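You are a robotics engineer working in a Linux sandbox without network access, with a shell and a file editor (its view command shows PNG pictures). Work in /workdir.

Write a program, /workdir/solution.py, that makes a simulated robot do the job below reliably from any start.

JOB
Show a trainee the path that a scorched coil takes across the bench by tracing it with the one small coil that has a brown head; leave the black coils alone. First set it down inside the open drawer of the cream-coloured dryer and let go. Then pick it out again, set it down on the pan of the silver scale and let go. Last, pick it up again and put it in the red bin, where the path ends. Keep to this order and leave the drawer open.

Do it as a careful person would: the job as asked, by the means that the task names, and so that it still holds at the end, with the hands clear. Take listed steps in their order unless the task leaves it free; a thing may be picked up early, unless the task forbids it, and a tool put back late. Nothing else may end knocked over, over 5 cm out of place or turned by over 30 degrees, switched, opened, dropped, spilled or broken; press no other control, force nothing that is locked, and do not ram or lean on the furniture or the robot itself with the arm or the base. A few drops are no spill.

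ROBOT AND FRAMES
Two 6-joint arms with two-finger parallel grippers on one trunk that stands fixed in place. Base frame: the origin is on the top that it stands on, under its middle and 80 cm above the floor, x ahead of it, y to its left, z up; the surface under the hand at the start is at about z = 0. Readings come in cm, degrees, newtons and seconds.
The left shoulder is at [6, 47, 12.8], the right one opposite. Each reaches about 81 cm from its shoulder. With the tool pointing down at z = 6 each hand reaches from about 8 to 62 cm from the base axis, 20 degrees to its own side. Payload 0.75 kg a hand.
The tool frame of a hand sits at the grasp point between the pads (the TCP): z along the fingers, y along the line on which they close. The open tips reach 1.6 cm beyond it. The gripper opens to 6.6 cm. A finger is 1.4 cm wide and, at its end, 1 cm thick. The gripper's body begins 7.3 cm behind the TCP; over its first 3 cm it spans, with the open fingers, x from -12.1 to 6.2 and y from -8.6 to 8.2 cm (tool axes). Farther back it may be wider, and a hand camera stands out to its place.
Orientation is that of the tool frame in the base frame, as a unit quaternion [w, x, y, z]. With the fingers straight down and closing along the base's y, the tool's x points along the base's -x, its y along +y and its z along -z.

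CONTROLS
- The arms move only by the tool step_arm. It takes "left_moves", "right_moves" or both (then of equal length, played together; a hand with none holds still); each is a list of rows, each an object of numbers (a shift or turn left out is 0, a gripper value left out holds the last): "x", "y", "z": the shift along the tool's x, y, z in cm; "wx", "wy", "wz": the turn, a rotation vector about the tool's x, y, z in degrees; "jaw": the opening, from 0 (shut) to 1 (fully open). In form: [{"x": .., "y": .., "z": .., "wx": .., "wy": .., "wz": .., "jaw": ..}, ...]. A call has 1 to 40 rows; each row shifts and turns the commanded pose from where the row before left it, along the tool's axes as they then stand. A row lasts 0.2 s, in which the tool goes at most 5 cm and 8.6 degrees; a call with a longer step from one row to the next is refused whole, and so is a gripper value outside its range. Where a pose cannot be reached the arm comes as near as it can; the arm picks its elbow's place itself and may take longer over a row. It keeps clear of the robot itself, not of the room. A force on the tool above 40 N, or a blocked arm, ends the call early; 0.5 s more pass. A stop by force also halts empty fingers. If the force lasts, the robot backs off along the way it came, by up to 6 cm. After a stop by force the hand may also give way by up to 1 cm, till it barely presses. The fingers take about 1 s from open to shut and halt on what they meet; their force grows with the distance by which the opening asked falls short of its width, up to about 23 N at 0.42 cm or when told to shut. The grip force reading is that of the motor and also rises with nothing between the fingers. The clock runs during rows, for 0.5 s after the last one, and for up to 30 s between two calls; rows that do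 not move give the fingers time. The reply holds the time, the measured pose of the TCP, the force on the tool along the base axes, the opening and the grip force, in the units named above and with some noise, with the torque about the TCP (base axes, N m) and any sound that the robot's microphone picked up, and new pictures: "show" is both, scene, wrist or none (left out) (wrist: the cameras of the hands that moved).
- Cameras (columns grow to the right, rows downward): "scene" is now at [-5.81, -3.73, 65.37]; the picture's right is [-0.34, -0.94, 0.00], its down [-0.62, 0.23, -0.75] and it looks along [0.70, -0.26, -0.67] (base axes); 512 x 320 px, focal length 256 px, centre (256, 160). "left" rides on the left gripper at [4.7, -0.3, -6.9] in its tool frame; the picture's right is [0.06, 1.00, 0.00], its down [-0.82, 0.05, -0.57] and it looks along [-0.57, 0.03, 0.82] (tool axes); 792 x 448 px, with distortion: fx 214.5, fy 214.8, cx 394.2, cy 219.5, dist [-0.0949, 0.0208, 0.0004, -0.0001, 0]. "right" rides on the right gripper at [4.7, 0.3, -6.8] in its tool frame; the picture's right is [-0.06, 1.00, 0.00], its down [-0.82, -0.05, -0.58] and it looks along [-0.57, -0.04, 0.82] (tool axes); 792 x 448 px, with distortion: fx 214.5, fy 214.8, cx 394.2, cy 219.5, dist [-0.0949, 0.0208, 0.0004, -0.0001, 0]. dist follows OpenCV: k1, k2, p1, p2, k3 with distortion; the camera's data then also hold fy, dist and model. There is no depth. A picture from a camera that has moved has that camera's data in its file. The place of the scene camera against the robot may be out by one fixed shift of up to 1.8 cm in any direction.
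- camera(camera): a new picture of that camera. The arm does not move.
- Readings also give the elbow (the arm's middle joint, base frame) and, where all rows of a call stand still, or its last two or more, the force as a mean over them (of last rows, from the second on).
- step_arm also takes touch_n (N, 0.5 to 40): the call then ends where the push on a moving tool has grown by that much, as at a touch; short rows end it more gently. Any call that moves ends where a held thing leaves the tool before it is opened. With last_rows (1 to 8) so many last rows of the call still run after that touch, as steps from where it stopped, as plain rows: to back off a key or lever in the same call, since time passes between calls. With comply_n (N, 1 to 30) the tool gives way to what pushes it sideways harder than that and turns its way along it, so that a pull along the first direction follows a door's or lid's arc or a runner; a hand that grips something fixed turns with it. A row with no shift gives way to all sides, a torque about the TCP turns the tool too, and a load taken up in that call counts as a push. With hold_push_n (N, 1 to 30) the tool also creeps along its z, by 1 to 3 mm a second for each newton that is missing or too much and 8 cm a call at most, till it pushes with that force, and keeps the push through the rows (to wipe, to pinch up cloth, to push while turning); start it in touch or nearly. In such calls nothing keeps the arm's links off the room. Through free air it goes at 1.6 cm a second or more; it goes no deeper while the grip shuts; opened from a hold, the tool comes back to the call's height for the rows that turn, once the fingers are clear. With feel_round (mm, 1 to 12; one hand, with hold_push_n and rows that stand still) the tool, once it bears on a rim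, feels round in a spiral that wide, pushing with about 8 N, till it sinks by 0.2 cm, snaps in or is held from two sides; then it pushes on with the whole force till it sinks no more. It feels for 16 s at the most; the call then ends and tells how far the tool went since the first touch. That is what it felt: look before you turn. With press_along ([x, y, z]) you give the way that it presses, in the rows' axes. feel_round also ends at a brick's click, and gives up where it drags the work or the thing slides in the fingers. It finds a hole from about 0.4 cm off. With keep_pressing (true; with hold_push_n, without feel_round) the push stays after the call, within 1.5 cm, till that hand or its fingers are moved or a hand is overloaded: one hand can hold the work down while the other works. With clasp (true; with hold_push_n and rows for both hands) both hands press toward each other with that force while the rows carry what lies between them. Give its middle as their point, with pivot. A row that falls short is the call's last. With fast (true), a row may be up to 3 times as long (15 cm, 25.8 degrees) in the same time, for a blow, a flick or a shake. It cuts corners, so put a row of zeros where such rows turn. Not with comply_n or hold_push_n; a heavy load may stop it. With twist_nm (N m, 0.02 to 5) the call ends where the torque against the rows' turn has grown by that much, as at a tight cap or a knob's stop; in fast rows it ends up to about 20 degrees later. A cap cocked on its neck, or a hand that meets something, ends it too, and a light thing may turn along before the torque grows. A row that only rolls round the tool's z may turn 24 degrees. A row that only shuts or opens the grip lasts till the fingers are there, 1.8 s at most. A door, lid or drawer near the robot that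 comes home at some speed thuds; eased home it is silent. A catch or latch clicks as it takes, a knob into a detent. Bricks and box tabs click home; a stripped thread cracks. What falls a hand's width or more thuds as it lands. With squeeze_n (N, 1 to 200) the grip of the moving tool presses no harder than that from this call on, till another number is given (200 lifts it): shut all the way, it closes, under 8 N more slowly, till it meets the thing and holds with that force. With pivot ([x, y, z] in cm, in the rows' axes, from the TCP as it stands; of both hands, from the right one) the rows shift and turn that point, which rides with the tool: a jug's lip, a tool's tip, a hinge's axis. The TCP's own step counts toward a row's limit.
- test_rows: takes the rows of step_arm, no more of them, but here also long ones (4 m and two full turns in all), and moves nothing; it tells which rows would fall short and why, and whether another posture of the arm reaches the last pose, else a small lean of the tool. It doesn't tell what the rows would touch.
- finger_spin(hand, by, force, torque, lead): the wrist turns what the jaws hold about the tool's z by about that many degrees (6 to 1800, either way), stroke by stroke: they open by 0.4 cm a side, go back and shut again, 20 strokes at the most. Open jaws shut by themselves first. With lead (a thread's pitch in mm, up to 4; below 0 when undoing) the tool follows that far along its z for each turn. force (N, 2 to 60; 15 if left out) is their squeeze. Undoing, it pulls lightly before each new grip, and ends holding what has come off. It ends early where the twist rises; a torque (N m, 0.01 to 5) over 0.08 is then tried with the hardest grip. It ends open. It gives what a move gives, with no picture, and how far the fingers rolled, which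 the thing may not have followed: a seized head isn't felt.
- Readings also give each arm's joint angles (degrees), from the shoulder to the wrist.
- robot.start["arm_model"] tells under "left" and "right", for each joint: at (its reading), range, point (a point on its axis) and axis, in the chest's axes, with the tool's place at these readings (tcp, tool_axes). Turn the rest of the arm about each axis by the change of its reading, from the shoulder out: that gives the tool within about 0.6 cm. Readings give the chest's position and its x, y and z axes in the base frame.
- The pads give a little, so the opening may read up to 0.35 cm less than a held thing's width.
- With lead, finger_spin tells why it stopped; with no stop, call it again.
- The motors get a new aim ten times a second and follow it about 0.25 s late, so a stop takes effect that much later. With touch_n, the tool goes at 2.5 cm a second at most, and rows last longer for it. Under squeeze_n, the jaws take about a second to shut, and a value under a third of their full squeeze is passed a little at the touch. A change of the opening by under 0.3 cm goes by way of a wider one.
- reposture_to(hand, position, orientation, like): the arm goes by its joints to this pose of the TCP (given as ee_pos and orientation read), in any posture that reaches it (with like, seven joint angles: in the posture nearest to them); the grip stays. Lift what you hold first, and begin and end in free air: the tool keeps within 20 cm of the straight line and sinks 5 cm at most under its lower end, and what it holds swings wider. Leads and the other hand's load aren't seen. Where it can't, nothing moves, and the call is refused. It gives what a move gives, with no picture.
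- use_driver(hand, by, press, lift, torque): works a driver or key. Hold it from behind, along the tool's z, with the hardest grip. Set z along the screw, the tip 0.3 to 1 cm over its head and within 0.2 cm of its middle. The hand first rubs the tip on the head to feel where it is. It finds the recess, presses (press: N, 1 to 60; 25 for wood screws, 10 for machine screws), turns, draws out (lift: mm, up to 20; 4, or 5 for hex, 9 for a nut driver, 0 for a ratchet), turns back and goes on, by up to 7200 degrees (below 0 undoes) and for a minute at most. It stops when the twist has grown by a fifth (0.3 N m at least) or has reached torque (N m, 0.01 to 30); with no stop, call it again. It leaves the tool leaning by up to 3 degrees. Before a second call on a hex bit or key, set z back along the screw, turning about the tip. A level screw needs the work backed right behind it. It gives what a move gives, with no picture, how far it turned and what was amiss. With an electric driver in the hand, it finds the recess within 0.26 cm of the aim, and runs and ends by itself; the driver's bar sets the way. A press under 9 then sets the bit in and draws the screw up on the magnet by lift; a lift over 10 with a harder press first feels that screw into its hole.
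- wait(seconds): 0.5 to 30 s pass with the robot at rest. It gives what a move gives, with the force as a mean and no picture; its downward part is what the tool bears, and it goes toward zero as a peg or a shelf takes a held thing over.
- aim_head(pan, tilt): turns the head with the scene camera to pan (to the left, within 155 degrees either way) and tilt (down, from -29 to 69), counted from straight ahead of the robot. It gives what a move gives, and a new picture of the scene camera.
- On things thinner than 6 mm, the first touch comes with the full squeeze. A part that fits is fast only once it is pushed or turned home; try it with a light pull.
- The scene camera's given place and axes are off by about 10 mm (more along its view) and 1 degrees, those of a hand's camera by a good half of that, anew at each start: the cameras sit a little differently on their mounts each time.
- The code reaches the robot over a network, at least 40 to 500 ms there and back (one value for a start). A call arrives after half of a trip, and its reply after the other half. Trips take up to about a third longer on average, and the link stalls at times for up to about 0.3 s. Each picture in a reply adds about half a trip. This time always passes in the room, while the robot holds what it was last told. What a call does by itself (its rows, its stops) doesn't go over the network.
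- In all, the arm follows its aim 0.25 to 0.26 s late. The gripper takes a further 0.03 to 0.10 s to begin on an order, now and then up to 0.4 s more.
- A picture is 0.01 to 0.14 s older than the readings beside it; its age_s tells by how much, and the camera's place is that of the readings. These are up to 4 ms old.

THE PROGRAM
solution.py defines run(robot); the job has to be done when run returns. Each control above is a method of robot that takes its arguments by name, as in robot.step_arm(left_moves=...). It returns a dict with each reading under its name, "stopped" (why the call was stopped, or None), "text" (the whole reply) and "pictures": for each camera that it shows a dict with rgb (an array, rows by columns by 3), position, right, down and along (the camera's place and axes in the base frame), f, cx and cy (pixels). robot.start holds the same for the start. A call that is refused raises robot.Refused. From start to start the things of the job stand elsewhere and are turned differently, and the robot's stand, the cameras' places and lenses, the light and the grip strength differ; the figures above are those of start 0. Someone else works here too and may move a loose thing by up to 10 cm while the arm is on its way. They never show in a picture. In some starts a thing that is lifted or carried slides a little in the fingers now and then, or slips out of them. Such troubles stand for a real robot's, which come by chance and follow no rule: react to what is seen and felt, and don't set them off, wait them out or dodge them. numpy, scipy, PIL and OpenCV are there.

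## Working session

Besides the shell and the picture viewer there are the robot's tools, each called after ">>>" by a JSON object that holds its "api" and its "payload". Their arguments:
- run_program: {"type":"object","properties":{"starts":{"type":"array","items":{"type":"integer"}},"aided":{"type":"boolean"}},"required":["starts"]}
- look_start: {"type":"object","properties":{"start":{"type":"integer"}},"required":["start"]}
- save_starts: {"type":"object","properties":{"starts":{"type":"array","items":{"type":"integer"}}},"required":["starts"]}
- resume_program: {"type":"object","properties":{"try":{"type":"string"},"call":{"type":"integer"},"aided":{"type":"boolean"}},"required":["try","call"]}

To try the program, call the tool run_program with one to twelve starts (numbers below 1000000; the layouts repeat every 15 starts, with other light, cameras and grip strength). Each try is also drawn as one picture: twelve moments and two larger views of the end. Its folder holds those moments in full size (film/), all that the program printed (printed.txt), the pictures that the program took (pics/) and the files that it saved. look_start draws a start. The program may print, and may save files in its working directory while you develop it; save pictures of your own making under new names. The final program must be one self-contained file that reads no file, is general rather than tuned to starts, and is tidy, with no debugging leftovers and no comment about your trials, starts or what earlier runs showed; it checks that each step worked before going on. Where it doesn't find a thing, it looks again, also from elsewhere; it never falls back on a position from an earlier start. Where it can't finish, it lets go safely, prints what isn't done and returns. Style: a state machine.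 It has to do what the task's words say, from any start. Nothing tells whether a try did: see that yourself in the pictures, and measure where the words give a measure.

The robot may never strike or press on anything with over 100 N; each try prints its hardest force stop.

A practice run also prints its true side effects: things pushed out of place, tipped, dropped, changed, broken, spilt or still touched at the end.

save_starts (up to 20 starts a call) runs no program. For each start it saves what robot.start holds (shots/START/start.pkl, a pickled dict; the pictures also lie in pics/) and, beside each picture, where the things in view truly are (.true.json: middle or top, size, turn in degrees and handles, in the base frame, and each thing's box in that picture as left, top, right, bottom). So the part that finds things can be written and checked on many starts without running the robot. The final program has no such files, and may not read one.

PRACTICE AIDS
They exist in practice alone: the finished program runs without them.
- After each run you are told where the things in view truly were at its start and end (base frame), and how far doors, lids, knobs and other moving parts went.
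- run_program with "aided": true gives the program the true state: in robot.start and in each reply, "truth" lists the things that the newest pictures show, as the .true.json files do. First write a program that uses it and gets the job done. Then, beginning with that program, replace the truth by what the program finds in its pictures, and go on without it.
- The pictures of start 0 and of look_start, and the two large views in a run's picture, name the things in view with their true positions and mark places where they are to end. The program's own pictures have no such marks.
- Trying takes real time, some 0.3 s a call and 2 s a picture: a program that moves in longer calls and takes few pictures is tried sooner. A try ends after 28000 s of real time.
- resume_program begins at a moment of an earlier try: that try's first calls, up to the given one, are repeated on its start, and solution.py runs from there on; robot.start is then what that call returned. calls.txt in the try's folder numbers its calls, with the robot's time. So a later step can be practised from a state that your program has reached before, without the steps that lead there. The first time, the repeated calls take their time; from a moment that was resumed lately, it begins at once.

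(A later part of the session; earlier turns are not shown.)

View /workdir/pics/m1.png

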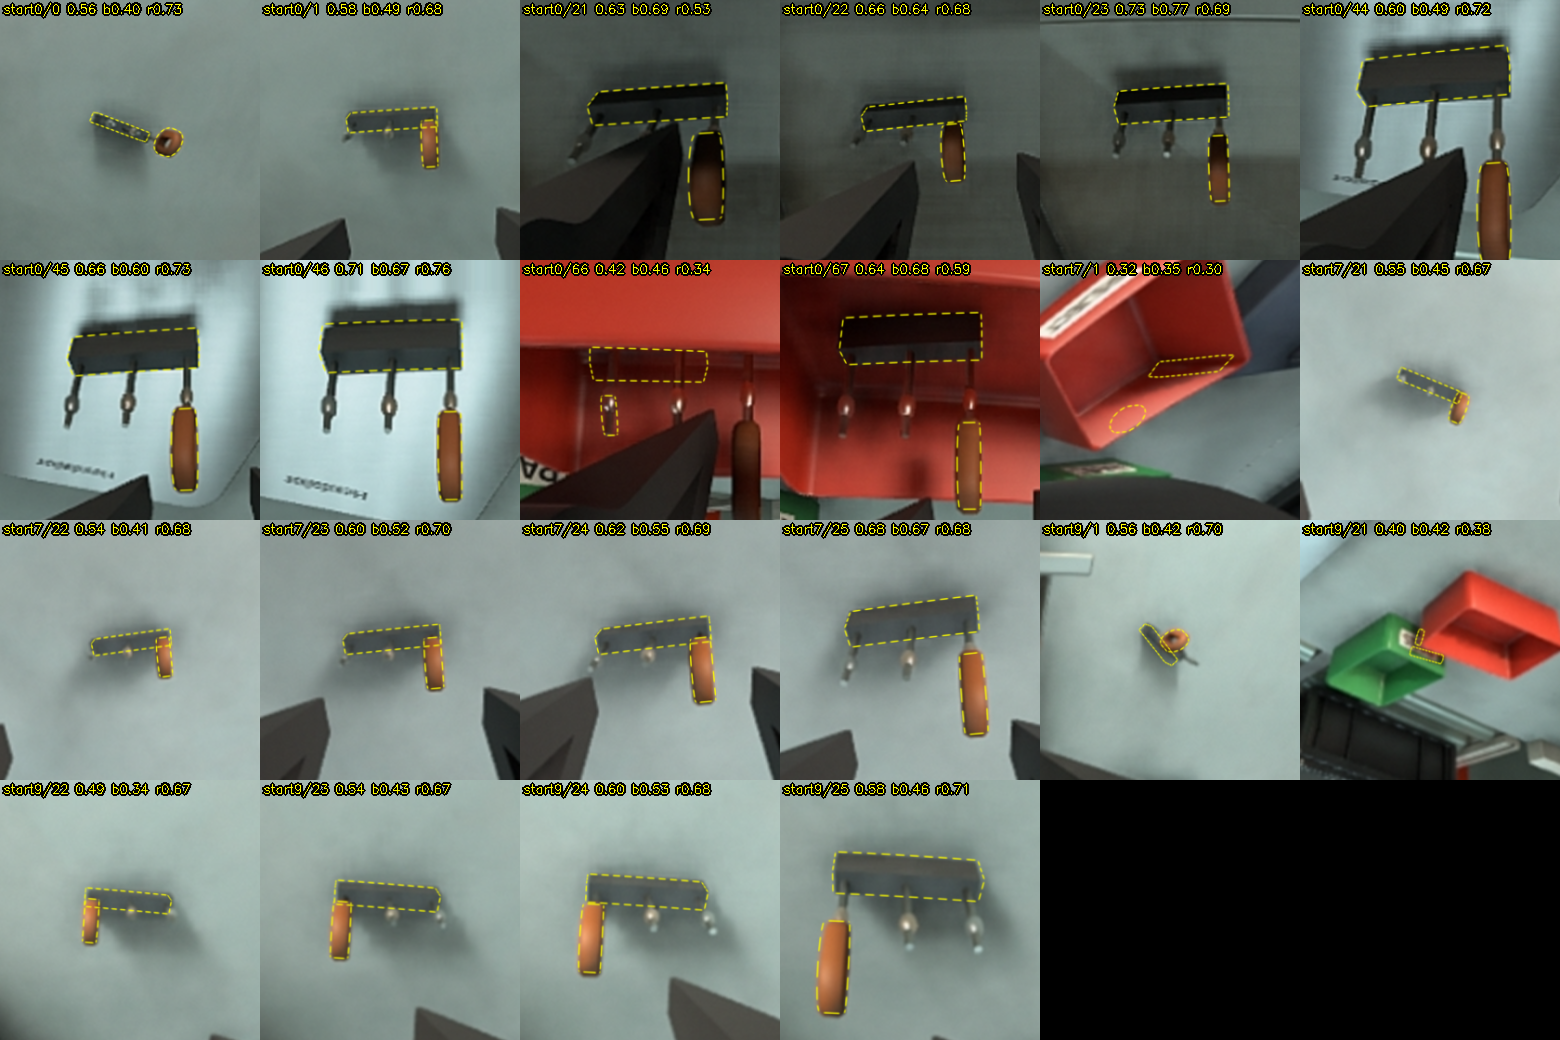

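```bash
cd /workdir && cat mk.sh && cat dev/p1_core.py
```

```text
#!/bin/bash
cd /workdir/dev && cat p1_core.py p2_things.py p3_arm.py p4_find.py $( [ -f p5_job.py ] && echo p5_job.py) > all.py
"""Trace the path of the brown-headed coil: dryer drawer, scale, red bin.

Lengths are in cm and angles in degrees, in the robot's base frame unless stated.
Things are found by fitting their known outlines to the edges in the pictures.
"""
from dataclasses import dataclass
from itertools import product

import cv2
import numpy as np
from scipy.spatial.transform import Rotation

X, Y, Z = np.eye(3)
FLAT = X + Y
RANDOM = np.random.default_rng(0)


# ---------------------------------------------------------------- geometry

def rotation(vector):
    """Matrices of rotation vectors, for any leading shape."""
    vector = np.asarray(vector, float)
    matrices = Rotation.from_rotvec(vector.reshape(-1, 3), degrees=True).as_matrix()
    return matrices.reshape(vector.shape + (3,))


def turn(axis, angle):
    return rotation(np.multiply.outer(np.array(angle, float), axis))


def rotation_vector(matrix):
    return Rotation.from_matrix(matrix).as_rotvec(degrees=True)


def heading(vector):
    return np.degrees(np.arctan2(vector[..., 1], vector[..., 0]))


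def wrap(angle):
    return (angle + 180) % 360 - 180


def length(vector):
    return np.linalg.norm(vector, axis=-1)


def unit(vector):
    return vector / (length(vector)[..., None] + 1e-9)


def dot(a, b):
    return (a * b).sum(-1)


def angle_between(a, b):
    return np.degrees(np.arctan2(length(np.cross(a, b)), dot(a, b)))


def swing(a, b):
    """The shortest rotation vector that takes direction a to direction b."""
    return unit(np.cross(a, b)) * angle_between(a, b)[..., None]


def grid(*ranges):
    return np.stack(np.meshgrid(*ranges, indexing="ij"), -1).reshape(-1, len(ranges))


@dataclass(frozen=True)
class Pose:
    """A frame, or a stack of frames; the columns of axes are its x, y and z."""
    origin: np.ndarray
    axes: np.ndarray

    def __matmul__(self, other):
        origin = self.origin + (self.axes @ other.origin[..., None])[..., 0]
        return Pose(origin, self.axes @ other.axes)

    def __getitem__(self, index):
        return Pose(self.origin[index], self.axes[index])

    def inverse(self):
        axes = self.axes.swapaxes(-1, -2)
        return Pose(-(axes @ self.origin[..., None])[..., 0], axes)

    def place(self, points):
        """Points of this frame in the outer frame."""
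        points = np.asarray(points, float)
        origin = self.origin if points.ndim == 1 else self.origin[..., None, :]
        return points @ self.axes.swapaxes(-1, -2) + origin

    def local(self, points):
        return self.inverse().place(points)

    def moved(self, shift):
        return Pose(self.origin + shift, self.axes)

    def nudged(self, steps):
        """Shifted by steps[:3] and turned about its origin by steps[3:]."""
        return Pose(self.origin + steps[..., :3], rotation(steps[..., 3:]) @ self.axes)


ORIGIN = Pose(np.zeros(3), np.eye(3))


def level_pose(x, y, yaw):
    return Pose(np.stack([x, y, np.zeros_like(x)], -1), turn(Z, yaw))


def climb(score, start, spread, rounds, count=160):
    """Maximise score by an evolution strategy; spread is a square root of its covariance."""
    mean = np.asarray(start, float)
    for _ in range(rounds):
        trials = mean + RANDOM.standard_normal((count, len(mean))) @ spread.T
        trials[0] = mean
        best = trials[np.argsort(score(trials))[-count // 8:]]
        covariance = 0.75 * (best - mean).T @ (best - mean) / len(best) + 0.25 * spread @ spread.T
        spread = np.linalg.cholesky(covariance + 1e-10 * np.eye(len(mean)))
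        mean = best.mean(0)
    return mean, spread


# ---------------------------------------------------------------- outlines
# An outline is an array with one row for each short piece of edge: its middle, its
# run, the normals of the two faces that meet there, the colour channel in which it
# shows, whether the inside is higher (1), lower (-1) or either (0) in that channel,
# and a weight. A piece counts where just one of its two faces looks at the camera.

SHADE, BROWN, RED, GREEN = range(4)


def edge(start, end, front, back, channel, contrast, spacing, weight=1.0):
    start, end = np.asarray(start, float), np.asarray(end, float)
    count = max(1, round(length(end - start) / spacing))
    run = (end - start) / count
    return np.array([[*(start + (i + 0.5) * run), *run, *front, *back, channel, contrast, weight]
                     for i in range(count)])


def mark(corners, height, *look):
    """The rim of a figure on a top face; corners run anticlockwise."""
    corners = [(x, y, height) for x, y in corners]
    return np.vstack([edge(a, b, Z, 0 * Z, *look)
                      for a, b in zip(corners, corners[1:] + corners[:1])])


def prism(corners, low, high, *look):
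    """The silhouette of an upright convex prism; corners run anticlockwise."""
    corners = np.array([(x, y, 0.0) for x, y in corners])
    ends = np.roll(corners, -1, 0)
    sides = np.cross(ends - corners, Z)
    pieces = []
    for a, b, side, before in zip(corners, ends, sides, np.roll(sides, 1, 0)):
        pieces += [edge(a + high * Z, b + high * Z, Z, side, *look),
                   edge(a + low * Z, b + low * Z, side, -Z, *look),
                   edge(a + low * Z, a + high * Z, before, side, *look)]
    return np.vstack(pieces)


def rectangle(x0, x1, y0, y1, cut=0.0):
    """Corners of a rectangle, with each of them cut off if cut is given."""
    if not cut:
        return [(x0, y0), (x1, y0), (x1, y1), (x0, y1)]
    return [(x0 + cut, y0), (x1 - cut, y0), (x1, y0 + cut), (x1, y1 - cut),
            (x1 - cut, y1), (x0 + cut, y1), (x0, y1 - cut), (x0, y0 + cut)]


def oval(x, y, half_x, half_y, count=8):
    angles = np.arange(count) * 2 * np.pi / count
    return list(zip(x + half_x * np.cos(angles), y + half_y * np.sin(angles)))


def set_at(outline, pose):
    vectors = outline[:, :12].reshape(-1, 4, 3) @ pose.axes.T
    vectors[:, 0] += pose.origin
    return np.hstack([vectors.reshape(-1, 12), outline[:, 12:]])


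# ---------------------------------------------------------------- pictures

class View:
    """A picture with its camera (x right, y down, z along the view)."""

    def __init__(self, picture):
        self.camera = Pose(np.array(picture["position"], float),
                           np.array([picture["right"], picture["down"], picture["along"]]).T)
        self.pivot, self.sway = self.camera.origin, 1.0
        self.focal = np.array([picture["f"], picture.get("fy", picture["f"])], np.float32)
        self.centre = np.array([picture["cx"], picture["cy"]], np.float32) - 0.5
        self.bend = [float(k) for k in picture.get("dist", (0, 0))[:2]]
        self.channels = self.split_colours(picture["rgb"])
        self.slopes = [self.slope(channel) for channel in self.channels]
        self.clear = np.ones(picture["rgb"].shape[:2], np.float32)

    @staticmethod
    def split_colours(rgb):
        light = np.log(rgb.astype(np.float32) + 6)
        redder, greener = light[..., 0] - light[..., 1], light[..., 1] - light[..., 2]
        grey = (rgb.mean(-1) > 60) & (np.abs(redder) < 0.3) & (np.abs(greener) < 0.3)
        redder -= np.median(redder[grey])
        greener -= np.median(greener[grey])
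        brown = np.clip(np.minimum(redder, 2.2 * greener), 0, 0.5)
        brown *= np.clip((1.0 - redder) / 0.2, 0, 1)
        red = np.clip(redder - np.maximum(greener, 0) - 0.15, 0, 0.6)
        green = np.clip(np.minimum(greener - redder, 0.1 - 2 * redder), -0.15, 0.7)
        return [np.log(rgb.max(-1).astype(np.float32) + 12), brown, red, green]

    @staticmethod
    def slope(channel):
        soft = cv2.GaussianBlur(channel, (0, 0), 0.6)
        return np.dstack([cv2.Scharr(soft, -1, 1, 0), cv2.Scharr(soft, -1, 0, 1)]) / 32

    def pixel(self, seen):
        """Pixels of points given in the camera's frame."""
        flat = np.clip(seen[..., :2] / np.maximum(seen[..., 2:], 0.1), -4, 4)
        square = flat[..., :1] ** 2 + flat[..., 1:] ** 2
        return flat * (1 + square * (self.bend[0] + square * self.bend[1])) * self.focal + self.centre

    def project(self, points):
        return self.pixel(self.camera.local(points))

    def ray(self, pixels):
        """Directions through pixels, scaled to unit depth."""
        bent = flat = (np.asarray(pixels, float) - self.centre) / self.focal
        for _ in range(12):
            square = (flat ** 2).sum(-1, keepdims=True)
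            flat = bent / (1 + square * (self.bend[0] + square * self.bend[1]))
        return np.concatenate([flat, np.ones_like(flat[..., :1])], -1) @ self.camera.axes.T

    def at_height(self, pixel, height):
        ray = self.ray(pixel)
        return self.camera.origin + ray * (height - self.camera.origin[2]) / min(ray[2], -1e-3)

    def match(self, outline, poses, slack=0.0, unseen=0.3):
        """How well the picture's edges follow the outline at each of a stack of poses.

        The result runs up to 1. Edges may lie slack pixels off; parts that are hidden
        or outside the picture count as unseen.
        """
        seen = self.camera.inverse() @ poses
        eye = seen.inverse().origin
        middle, run, front, back = outline[:, :12].reshape(-1, 4, 3).swapaxes(0, 1)
        side = ((eye @ front.T > (front * middle).sum(1)).astype(np.float32)
                - (eye @ back.T > (back * middle).sum(1)))
        start = self.pixel(seen.place(middle - run / 2).astype(np.float32))
        end = self.pixel(seen.place(middle + run / 2).astype(np.float32))
        pixels, along = (start + end) / 2, end - start
        size = np.hypot(along[..., 0], along[..., 1]) + 1e-6
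        inward = np.dstack([along[..., 1], -along[..., 0]]) * (side / size)[..., None]
        weight = np.minimum(size, 12) * np.abs(side) * outline[:, 14]
        strength = np.full(size.shape, -1.0, np.float32)
        for channel in np.unique(outline[:, 12]).astype(int):
            rows = outline[:, 12] == channel
            normal, contrast = inward[:, rows], outline[rows, 13].astype(np.float32)
            for offset in np.linspace(-slack, slack, 1 + 2 * int(np.ceil(slack / 1.5))):
                slope = sample(self.slopes[channel], pixels[:, rows] + float(offset) * normal)
                across = slope[..., 0] * normal[..., 0] + slope[..., 1] * normal[..., 1]
                astray = slope[..., 0] * normal[..., 1] - slope[..., 1] * normal[..., 0]
                rise = np.maximum(across * contrast, np.abs(across) * (1 - 0.85 * np.abs(contrast)))
                value = (rise - 0.7 * np.abs(astray)) / (np.abs(across) + np.abs(astray) + 0.04)
                strength[:, rows] = np.maximum(strength[:, rows], value)
        clear = sample(self.clear, pixels)
        return (weight * (clear * strength + (1 - clear) * unseen)).sum(1) / (weight.sum(1) + 1e-6)


def sample(image, pixels):
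    return cv2.remap(image, np.ascontiguousarray(pixels, np.float32), None, cv2.INTER_LINEAR)


def fit(view, outline, pose, doubt, slacks=(3, 1.5, 0), rounds=7, sway=None):
    """Refine a pose in a view; return it and its match.

    doubt is how far it may be off along and about x, y and z; sway is how far the
    camera may be turned about its pivot.
    """
    sway = view.sway if sway is None else sway
    lever = np.radians(np.cross(np.eye(3), pose.origin - view.pivot))
    play = sway * np.hstack([lever, np.eye(3)])
    scale = np.linalg.cholesky(np.diag(np.square(doubt)) + play.T @ play).T

    def match(steps, slack):
        return view.match(outline, pose.nudged(steps @ scale), slack)

    best, spread = np.zeros(6), np.eye(6)
    for slack in slacks:
        best, spread = climb(lambda steps: match(steps, slack) - 0.004 * (steps ** 2).sum(1),
                             best, spread, rounds if slack else 2 * rounds)
        spread = 1.3 * spread
    return pose.nudged(best @ scale), float(match(best[None], 0)[0])
```

```bash
cd /workdir && cat dev/p2_things.py dev/p3_arm.py
```

```text
# ---------------------------------------------------------------- the things

@dataclass(frozen=True, eq=False)
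class Kind:
    """A thing's shape in its own frame, which lies on the bench.

    Boxes are (x0, x1, y0, y1, z0, z1). A floor is a box's top on which the coil can
    rest. The spot by which the thing is first noticed is (point, radius, channel, sign).
    """
    name: str
    boxes: list
    floors: tuple = ()
    outline: np.ndarray = None
    spot: tuple = None


def front_mark(x, corners, *look):
    """The rim of a figure on an upright face that looks along -x."""
    return set_at(mark(corners, 0, *look), Pose(x * X, np.array([-Y, Z, -X]).T))


def dryer_kind():
    floor, body = (-8.4, 8.4, -10.3, 10.3, 0, 3), (8.4, 31.3, -12.7, 12.7, 0, 14)
    walls = [(-8.4, 8.4, y - 0.3, y + 0.3, 0, 6) for y in (-10.5, 10.5)]
    front, handle = (-9.5, -8.35, -12.4, 12.4, 0, 10.2), (-13.35, -9.5, -4.6, 4.6, 6, 7.3)
    controls = (11, 15, -10, 10.5, 14, 17.2)
    outline = np.vstack([
        mark(rectangle(*body[:4]), 14, SHADE, 0, 2),
        *[prism(oval(13, y, 1.45, 1.45, 6), 14.3, 15.2, SHADE, -1, 2, 1.5) for y in (0, 8.5)],
        mark(oval(13, -8.5, 1.2, 1.2, 6), 15, GREEN, 1, 2, 2),
        front_mark(8.4, rectangle(-5, 5, 10.9, 13.05), SHADE, -1, 2, 1.5),
        edge((8.4, -10.8, 10.05), (8.4, 10.8, 10.05), -X, 0 * X, SHADE, -1, 2),
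        mark(rectangle(*front[:4]), 10.2, SHADE, 0, 2, 0.6),
        mark(rectangle(-13.35, -12.45, -4.5, 4.5), 6.75, SHADE, -1, 2, 1.5),
        *[edge((-7, y, 5.45), (8.4, y, 5.45), Z, 0 * Z, SHADE, 0, 2, 0.6) for y in (-10.45, 10.45)],
        edge((-6, -10.3, 3), (8, -10.3, 3), Y, 0 * Y, SHADE, 1, 2),
        edge((8, 10.3, 3), (-6, 10.3, 3), -Y, 0 * Y, SHADE, 1, 2)])
    return Kind("dryer's drawer", [floor, body, *walls, front, handle, controls], (floor, body),
                outline, ((13, 0, 14.8), 2.4, SHADE, -1))


def scale_kind():
    plate = (-12.7, 9.1, -8.4, 8.4, 0, 1.8)
    outline = np.vstack([mark(rectangle(*plate[:4], 1.2), 1.8, SHADE, 0, 1.5),
                         mark(rectangle(-11.5, -9.3, -3, 3), 1.8, GREEN, 1, 1.5, 1.5),
                         mark(oval(-10.4, -5.5, 1.05, 1.05, 6), 2, SHADE, -1, 1.5, 3)])
    return Kind("scale", [plate], (plate,), outline, ((-10.4, 0, 1.8), 3, GREEN, 1))


def bin_kind(name, channel):
    floor = (-4.6, 4.6, -6.6, 6.6, 0, 0.4)
    walls = [(x - 0.2, x + 0.2, -7, 7, 0, 5) for x in (-4.8, 4.8)]
    walls += [(-5, 5, y - 0.2, y + 0.2, 0, 5) for y in (-6.8, 6.8)]
    outline = prism(rectangle(-5, 5, -7, 7, 0.3), 0, 5, channel, 1, 1.5)
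    return Kind(name, [floor, *walls], (floor,), outline, ((0, 0, 2.8), 9, channel, 1))


def press_kind():
    base, tower = (-5.7, 10.7, -7.1, 7.1, 0, 1.8), (-3, 10, -6.5, 4.5, 0, 35.5)
    outline = np.vstack([prism(rectangle(*base[:4]), 0, 1.8, SHADE, -1, 1.5),
                         front_mark(-1.8, rectangle(-1.9, 1.9, 18.8, 21), SHADE, 1, 1.5),
                         prism(oval(0, -4.4, 2, 2), 32.8, 34.2, SHADE, -1, 1.5, 0.4)])
    return Kind("press", [base, tower], (), outline, ((2.5, 0, 1.8), 9, SHADE, -1))


def robot_kind():
    mast = [(-5, 5, -5, 5, 0, 2.5), (-3.5, 3.5, -3.5, 3.5, 0, 9), (-2.3, 2.3, -2.3, 2.3, 0, 70)]
    bases = [(x0, x1, y - half, y + half, 0, top) for y in (-47, 47) for x0, x1, half, top in
             ((-5, 14.5, 10, 1.5), (0, 12, 4.5, 16), (1.5, 10.5, 6, 16), (-15, 0, 5, 8))]
    return Kind("robot", mast + bases)


STATIONS = (dryer_kind(), scale_kind(), bin_kind("red bin", RED))
OBSTACLES = (bin_kind("green bin", GREEN), press_kind())
ROBOT = robot_kind()

# The coil is a bar with three pins; its head is a flat ring on the last pin.
# Its frame lies in the ring, with x along the bar and z up the pins.
COIL_BAR = (-4.25, 0.35, -0.35, 0.35, -5.33, -4.03)
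COIL_RING = oval(0, 0, 0.9, 1.37, 12)
COIL_MIDDLE = np.array([-1.95, 0, -2.7])
BAR_OUTLINE = prism(rectangle(*COIL_BAR[:4]), *COIL_BAR[4:], SHADE, -1, 0.45)
RING_OUTLINE = set_at(prism(COIL_RING, -0.3, 0.3, BROWN, 1, 0.6, 1.5),
                      Pose(np.zeros(3), np.array([Y, Z, X]).T))
COIL_OUTLINE = np.vstack([BAR_OUTLINE, RING_OUTLINE])
COIL_HULL = np.vstack([grid(*np.reshape(COIL_BAR, (3, 2))), [(0, y, z) for y, z in COIL_RING]])
COIL_BALLS = np.array([(x, 0, -4.7, 0.7, 2.5) for x in (-3.7, -0.2)])
# The ways in which it rests, by the direction that points down: upright, on a side, on end.
COIL_RESTS = unit(np.array([-Z, Y - 0.1 * Z, -Y - 0.1 * Z, X]))


@dataclass(frozen=True)
class Grip:
    """Where and along which axis of the coil the fingers close."""
    point: tuple
    axis: np.ndarray
    width: float
    cost: float


GRIPS = (Grip((0, 0, 0), X, 0.6, 0), Grip((0, 0, 0), Y, 1.8, 2.5),
         Grip((-3.2, 0, -4.7), Y, 0.7, 4))


# ---------------------------------------------------------------- the arm's shape

SHOULDERS = {"left": np.array([6, 47, 12.8]), "right": np.array([6, -47, 12.8])}
UPPER_ARM, FOREARM, WRIST_TO_TCP = 30.6, 30.0, 20.0
FULL_OPENING = 6.6
DOWN = np.diag([-1.0, 1.0, -1.0])
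SAG = 1.0
BARRED = 100.0
WORK_AREA = (-10, 78, -80, 45)
PARK = np.array([0, 35, 42, 0, 0, -45.0])


def pose_of(stance, side):
    """The tool pose of a stance: bearing and reach from the shoulder, height, spin, lean."""
    bearing, reach, height, spin = np.moveaxis(stance[..., :4], -1, 0)
    facing = turn(Z, bearing)
    origin = SHOULDERS[side] * FLAT + facing[..., 0] * reach[..., None] + Z * height[..., None]
    return Pose(origin, facing @ rotation(stance[..., 4:] @ [X, Y]) @ turn(Z, spin) @ DOWN)


def stance_of(tool, side):
    offset = (tool.origin - SHOULDERS[side]) * FLAT
    axes = turn(Z, -heading(offset)) @ tool.axes @ DOWN
    lean = swing(Z, axes[..., 2])
    spin = heading((rotation(-lean) @ axes)[..., 0])
    return np.stack([heading(offset), length(offset), tool.origin[..., 2], spin,
                     lean[..., 0], lean[..., 1]], -1)


def posture(tool, side):
    """Wrist, elbow and the room left in the joints (1 is ample, 0 is none)."""
    wrist = tool.place(-WRIST_TO_TCP * Z)
    offset = wrist - SHOULDERS[side]
    span = length(offset)
    across = unit(np.cross(Z, offset))
    cosine = (UPPER_ARM ** 2 + span ** 2 - FOREARM ** 2) / (2 * UPPER_ARM * span)
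    lean = angle_between(Z, offset) - np.degrees(np.arccos(np.clip(cosine, -1, 1)))
    elbow = SHOULDERS[side] + UPPER_ARM * rotation(across * lean[..., None])[..., 2]
    forearm, fingers = unit(wrist - elbow), tool.axes[..., 2]
    hinge = np.cross(forearm, fingers)
    bend = np.degrees(np.arctan2(dot(hinge, across), dot(forearm, fingers)))
    roll = angle_between(hinge, tool.axes[..., 1])
    room = [(59.5 - span) / 4, (span - 12) / 5, (79 - lean) / 8,
            (bend - 4) / 16, (123 - bend) / 8, (170 - roll) / 20]
    return wrist, elbow, np.stack(room, -1)


def hand_balls(opening):
    """Balls that cover the hand: centre in the tool frame, radius and the gap wanted."""
    finger = [(0, 0.4, 1.1, 0.5, 0.5), (-0.2, 0.8, -0.4, 1.0, 0.8),
              (-0.5, 1.3, -2.5, 1.6, 1.2), (0, 2.2, -5, 2.5, 1.5)]
    fingers = [(x, sign * (y + opening / 2), *rest) for x, y, *rest in finger for sign in (-1, 1)]
    rail = [(x, y, -9.3, 2.3, 2.5) for x in (-1.6, 1.6) for y in (-6.6, -2.2, 2.2, 6.6)]
    cameras = [(4.7, 0, -7.6, 1.8, 2.5), (-6, 0, -9.8, 2.7, 2.5), (-9.7, -1, -9.6, 2.6, 2.5),
               (-9.7, 1, -9.6, 2.6, 2.5), (-9.4, 0, -13, 3, 2.5)]
    return np.array([*fingers, *rail, *cameras, (0, 0, -14, 4, 2.5)])


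# ---------------------------------------------------------------- planning

def box_distance(points, box):
    low, high = np.array(box[0::2], np.float32), np.array(box[1::2], np.float32)
    beyond = np.maximum(low - points, points - high)
    x, y, z = np.moveaxis(np.maximum(beyond, 0), -1, 0)
    inside = np.maximum(np.maximum(beyond[..., 0], beyond[..., 1]), beyond[..., 2])
    return np.sqrt(x * x + y * y + z * z) + np.minimum(inside, 0)


class Bench:
    """The things found so far, with their poses."""

    def __init__(self):
        self.poses = {ROBOT: ORIGIN}

    def floor_heights(self):
        return sorted({0, *(floor[5] for kind in self.poses for floor in kind.floors)})

    def has_floor(self, point, height):
        """Whether something could bear the coil at that height under or beside a point."""
        if height == 0:
            return box_distance(point * FLAT, (*WORK_AREA, -1, 1)) < 0
        return any(floor[5] == height and box_distance(pose.local(point) * FLAT, floor) < 3
                   for kind, pose in self.poses.items() for floor in kind.floors)

    def distance(self, points):
        """From points to the nearest thing that stands on the bench."""
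        distances = []
        for kind, pose in self.poses.items():
            local = pose.local(points).astype(np.float32)
            distances += [box_distance(local, box) for box in kind.boxes]
        return np.minimum.reduce(distances)

    def risk(self, tool, side, balls):
        """For a stack of tool poses: 0 with room to spare, BARRED or more where they fail."""
        wrist, elbow, room = posture(tool, side)
        forearm = np.stack([wrist + share * (elbow - wrist) for share in (0, 0.25, 0.5, 0.75)], -2)
        centres = np.concatenate([tool.place(balls[:, :3]), forearm], -2)
        radius, wanted = np.vstack([balls[:, 3:], [(4, 3)] * 4]).T
        gaps = (np.minimum(self.distance(centres), centres[..., 2] + 0.2) - radius) / wanted
        gaps = np.concatenate([gaps, room], -1)
        return (np.clip(1 - gaps, 0, 4) ** 2).sum(-1) + BARRED * (gaps.min(-1) < 0)

    def route(self, start, goal, side, balls, loaded):
        """Stances from start to goal that keep clear; a load stays low and over bare bench."""
        a, b = stance_of(start, side), stance_of(goal, side)
        plans = [np.linspace(a, b, 6)]
        for rise, reach, lean, steep in product((0, 3, 7, 14), (0, 22, 30, 38, 46), (1, 0), (1, 0)):
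            top = max(a[2], b[2]) + rise
            ups = [np.r_[end[:2], top, end[3:]] for end in (a, b)]
            mids = [np.r_[end[0], reach or end[1], top, end[3], lean * end[4:]] for end in (a, b)]
            plans.append([a, ups[0], *mids, ups[1], b] if steep else [a, a, *mids, b, b])
        plans = np.array(plans)
        shares = (np.arange(12)[:, None] + 0.5) / 12
        tools = pose_of(plans[:, :-1, None] + np.diff(plans, axis=1)[:, :, None] * shares, side)
        corners = pose_of(plans, side)
        ways = strides(corners[:, :-1], corners[:, 1:])
        cost = 0.1 + self.risk(tools.moved(-SAG * Z), side, balls * [1, 1, 1, 1, 1.3])
        if loaded:
            over_things = np.clip(1 - self.distance(tools.origin * FLAT + Z) / 4, 0, 1)
            cost += 0.15 * over_things + 0.012 * tools.origin[..., 2]
        return plans[np.argmin((cost.mean(-1) * ways).sum(-1))]


def strides(a, b):
    """How many rows it takes at least to go from poses a to poses b."""
    cosine = ((a.axes * b.axes).sum((-1, -2)) - 1) / 2
    angle = np.degrees(np.arccos(np.clip(cosine, -1, 1)))
    return np.maximum(length(b.origin - a.origin) / 4.5, angle / 8)


# ---------------------------------------------------------------- moving

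class Halted(Exception):
    """A move ended before its last row."""


class Arm:
    """One arm. Its tool pose is the reading, turned by the tilt that pictures reveal."""

    def __init__(self, robot, side):
        self.robot, self.side, self.reply = robot, side, robot.start
        self.command = self.reading
        self.tilt = np.eye(3)

    @property
    def reading(self):
        w, x, y, z = self.reply[self.side + "_orientation"]
        return Pose(np.array(self.reply[self.side + "_ee_pos"], float),
                    Rotation.from_quat([x, y, z, w]).as_matrix())

    @property
    def tool(self):
        return Pose(self.reading.origin, self.tilt @ self.reading.axes)

    @property
    def opening(self):
        return self.reply[self.side + "_opening"]

    def step(self, rows, **options):
        self.reply = self.robot.step_arm(**{self.side + "_moves": rows}, **options)
        reason = self.reply["stopped"] or next((k for k in self.reply if "out of reach" in k), None)
        if reason:
            self.command = self.reading
            raise Halted(reason)

    def rest(self, rows=1, **options):
        self.step([{"z": 0.0}] * rows, **options)

    def grip(self, opening, **options):
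        self.step([{"jaw": opening / FULL_OPENING}, {"z": 0.0}], **options)

    def follow(self, stances, pace=1.0):
        """Command the tool through stances, easing in and out."""
        def between(positions):
            return pose_of(np.stack([np.interp(positions, range(len(stances)), column)
                                     for column in np.transpose(stances)], -1), self.side)

        positions = np.linspace(0, len(stances) - 1, 400)
        path = between(positions)
        way = np.r_[0, np.cumsum(strides(path[:-1], path[1:]) + 1e-9)]
        count = int(np.ceil(way[-1] * np.pi / 2 / pace))
        eased = (1 - np.cos(np.linspace(0, np.pi, count + 1))) / 2
        path = between(np.interp(eased * way[-1], way, positions))
        steps = path[:-1].inverse() @ path[1:]
        rows = [dict(zip(("x", "y", "z", "wx", "wy", "wz"), row))
                for row in np.hstack([steps.origin, rotation_vector(steps.axes)]).tolist()]
        self.command = path[-1]
        for first in range(0, count, 40):
            self.step(rows[first:first + 40])

    def travel(self, stances, pace=1.0):
        """Go through the stances of true tool poses that follow the first."""
        path = pose_of(np.array(stances[1:]), self.side)
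        path = stance_of(Pose(path.origin, self.tilt.T @ path.axes), self.side)
        self.follow([stance_of(self.command, self.side), *path], pace)

    def nudge(self, shift, spin=(0, 0, 0), pace=0.5):
        goal = self.command.nudged(np.r_[shift, spin])
        self.follow([stance_of(pose, self.side) for pose in (self.command, goal)], pace)

    def settle(self, goal, tolerance, rounds=4, pace=0.5):
        """Steer by the readings to a pose nearby."""
        for _ in range(rounds):
            shift = goal.origin - self.tool.origin
            spin = rotation_vector(goal.axes @ self.tool.axes.T)
            if length(shift) < tolerance and length(spin) < 10 * tolerance:
                break
            self.nudge(shift, spin, pace)
```

```bash
cd /workdir && cat dev/p4_find.py && ls dev runs shots 2>/dev/null
```

```text
# ---------------------------------------------------------------- finding things

def spots(view, height, radius, channel, sign, count):
    """The strongest light or dark spots of a radius on a level plane, strongest first."""
    pitch = radius / 6
    xs, ys = np.arange(*WORK_AREA[:2], pitch), np.arange(*WORK_AREA[2:], pitch)
    points = grid(xs, ys, [height]).reshape(len(xs), len(ys), 3)
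    pixels = view.project(points)
    level = cv2.GaussianBlur(sign * sample(view.channels[channel], pixels), (0, 0), 2.5)
    rim = [np.roll(level, shift, (0, 1)) for shift in np.int32(np.round(oval(0, 0, 9, 9, 12)))]
    contrast = (level - np.sort(rim, 0)[-4]) * sample(view.clear, pixels)
    peaks = (level == cv2.dilate(level, np.ones((5, 5)))) & (contrast > 0.01)
    return points[peaks][np.argsort(-contrast[peaks])[:count]]


def best_fits(view, outline, poses, slack, doubt, tries=3):
    """Refine the most promising distinct poses of a stack; return (pose, match), best first."""
    promise = np.concatenate([view.match(outline, poses[i:i + 2000], slack)
                              for i in range(0, len(poses.origin), 2000)])
    fits = []
    for _ in range(tries):
        pose = poses[np.argmax(promise)]
        fits.append(fit(view, outline, pose, doubt, (slack, slack / 2.5, 0)))
        alike = (poses.axes * pose.axes).sum((1, 2)) > 2.8
        promise[alike & (length(poses.origin - pose.origin) < 3)] = -1
    return sorted(fits, key=lambda found: -found[1])


def search(view, kind):
    """Look for a thing anywhere in a view; return its likeliest pose and match."""
    point, radius, *look = kind.spot
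    places = spots(view, point[2], radius, *look, count=12)
    if not len(places):
        return None, 0.0
    offsets = np.array([-1, 0, 1]) * radius / 4.5
    which, x, y, yaw = grid(range(len(places)), offsets, offsets, range(0, 360, 6)).T
    poses = level_pose(x, y, yaw)
    poses = poses.moved(places[which.astype(int)] - poses.axes @ point)
    return best_fits(view, kind.outline, poses, 3, (1, 1, 0.4, 0.1, 0.1, 4))[0]


def search_near(view, kind, pose):
    """Look for a thing that may have been shifted from a pose."""
    offsets = np.arange(-12, 12.1, 1.5)
    steps = grid(offsets, offsets, [0], [0], [0], range(-40, 41, 8))
    return best_fits(view, kind.outline, pose.nudged(steps), 7.5, (0.8, 0.8, 0.7, 0.1, 0.1, 3))[0]


def lowest(axes):
    """How far the coil reaches below its ring when turned by axes."""
    return (axes[..., 2, :] @ COIL_HULL.T).min(-1)


def search_coil(view, bench, slack, known=None):
    """Fit the coil, in each way that it can rest, to the brown patches of a view."""
    brown = cv2.GaussianBlur(view.channels[BROWN], (0, 0), 0.7) * view.clear
    guesses = [] if known is None else [known[None]]
    for level in (0.12, 0.24, 0.36):
        _, _, stats, centres = cv2.connectedComponentsWithStats(np.uint8(brown > level))
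        for area, pixel in zip(stats[1:, cv2.CC_STAT_AREA], centres[1:]):
            for rest, floor in product(COIL_RESTS, bench.floor_heights()) if area > 2 else ():
                axes = rotation(swing(rest, -Z))
                ring = view.at_height(pixel, floor - lowest(axes))
                size = area * (view.camera.local(ring)[2] / view.focal[0]) ** 2
                if 0.3 < size < 9 and bench.has_floor(ring, floor):
                    guesses.append(Pose(np.tile(ring, (36, 1)), turn(Z, range(0, 360, 10)) @ axes))
    if not guesses:
        return []
    poses = Pose(np.vstack([g.origin for g in guesses]), np.vstack([g.axes for g in guesses]))
    fits = best_fits(view, COIL_OUTLINE, poses, slack, (0.4, 0.4, 0.6, 1.5, 1.5, 5), tries=4)
    return [(pose, match) for pose, match in fits
            if min(view.match(part, pose[None], unseen=0.1) for part in (BAR_OUTLINE, RING_OUTLINE)) > 0.25]


class HandCamera:
    """The camera on an arm; its place on the hand is measured by the fingers that it sees."""

    def __init__(self, arm):
        self.arm = arm
        self.mount = arm.reading.inverse() @ View(arm.reply["pictures"][arm.side]).camera
        self.best_match = 0.0
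        self.develop()

    def look(self):
        self.arm.rest(show="wrist")
        return self.develop()

    def develop(self):
        view, opening = View(self.arm.reply["pictures"][self.arm.side]), self.arm.opening
        view.camera = self.mount
        if opening > 3:
            hand, match = fit(view, self.finger_outline(opening), ORIGIN,
                              (0.5, 0.5, 0.7, 0.3, 0.3, 0.5), (9, 4.5, 1.5, 0), 9, sway=0)
            if match > self.best_match:
                self.mount, self.best_match = hand.inverse() @ self.mount, match
        view.camera = self.mount
        self.hide_fingers(view, opening)
        view.camera, view.pivot, view.sway = self.arm.tool @ self.mount, self.arm.tool.origin, 3.0
        return view

    @staticmethod
    def finger_outline(opening):
        corners = np.array([(0.73, 1.9, -1), (0.48, 0.03, 1.6), (-0.48, 0.03, 1.6), (-1.83, 0.4, -2)])
        corners += opening / 2 * Y
        return np.vstack([edge(a, b, X - Z, 0 * Z, SHADE, -1, 0.25, weight)
                          for finger in (corners, corners[::-1] * [1, -1, 1])
                          for a, b, weight in zip(finger, finger[1:], (1, 3, 1))])

    @staticmethod
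    def hide_fingers(view, opening):
        corners = np.array([(-2.6, 0.3, -5), (-1.83, 0.25, -2), (-0.5, -0.1, 1.7), (0.6, -0.1, 1.7),
                            (0.95, 2.6, -2), (2.4, 0.9, -4.3), (2.5, 9, -4.4), (0, 9, -6.5)])
        rim = np.vstack([np.linspace(a, b, 6) for a, b in zip(corners, corners[1:])])
        clear = np.ones(view.clear.shape, np.uint8)
        for sign in (-1, 1):
            pixels = view.project((rim + opening / 2 * Y) * [1, sign, 1])
            skirt = [(pixels[-1, 0], 2000), (pixels[0, 0], 2000)]
            cv2.fillPoly(clear, [np.int32(np.vstack([pixels, skirt]))], 0)
        clear[400:] = 0
        view.clear = cv2.erode(clear, np.ones((5, 5))).astype(np.float32)
dev:
all.py
data.py
dims.py
e1.py
e2.py
e3.py
e4.py
e5.py
ed.py
p1_core.py
p2_things.py
p3_arm.py
p4_find.py
util.py
vis.py
xlib.py

runs:
003_start0
004_start0
005_start0
006_start11
006_start3
006_start5
006_start7
006_start9
007_start15
007_start16
007_start17
007_start19
007_start21
007_start23
007_start25
007_start27
007_start28

shots:
0
1
10
11
12
13
2
3
4
5
6
7
8
9
```

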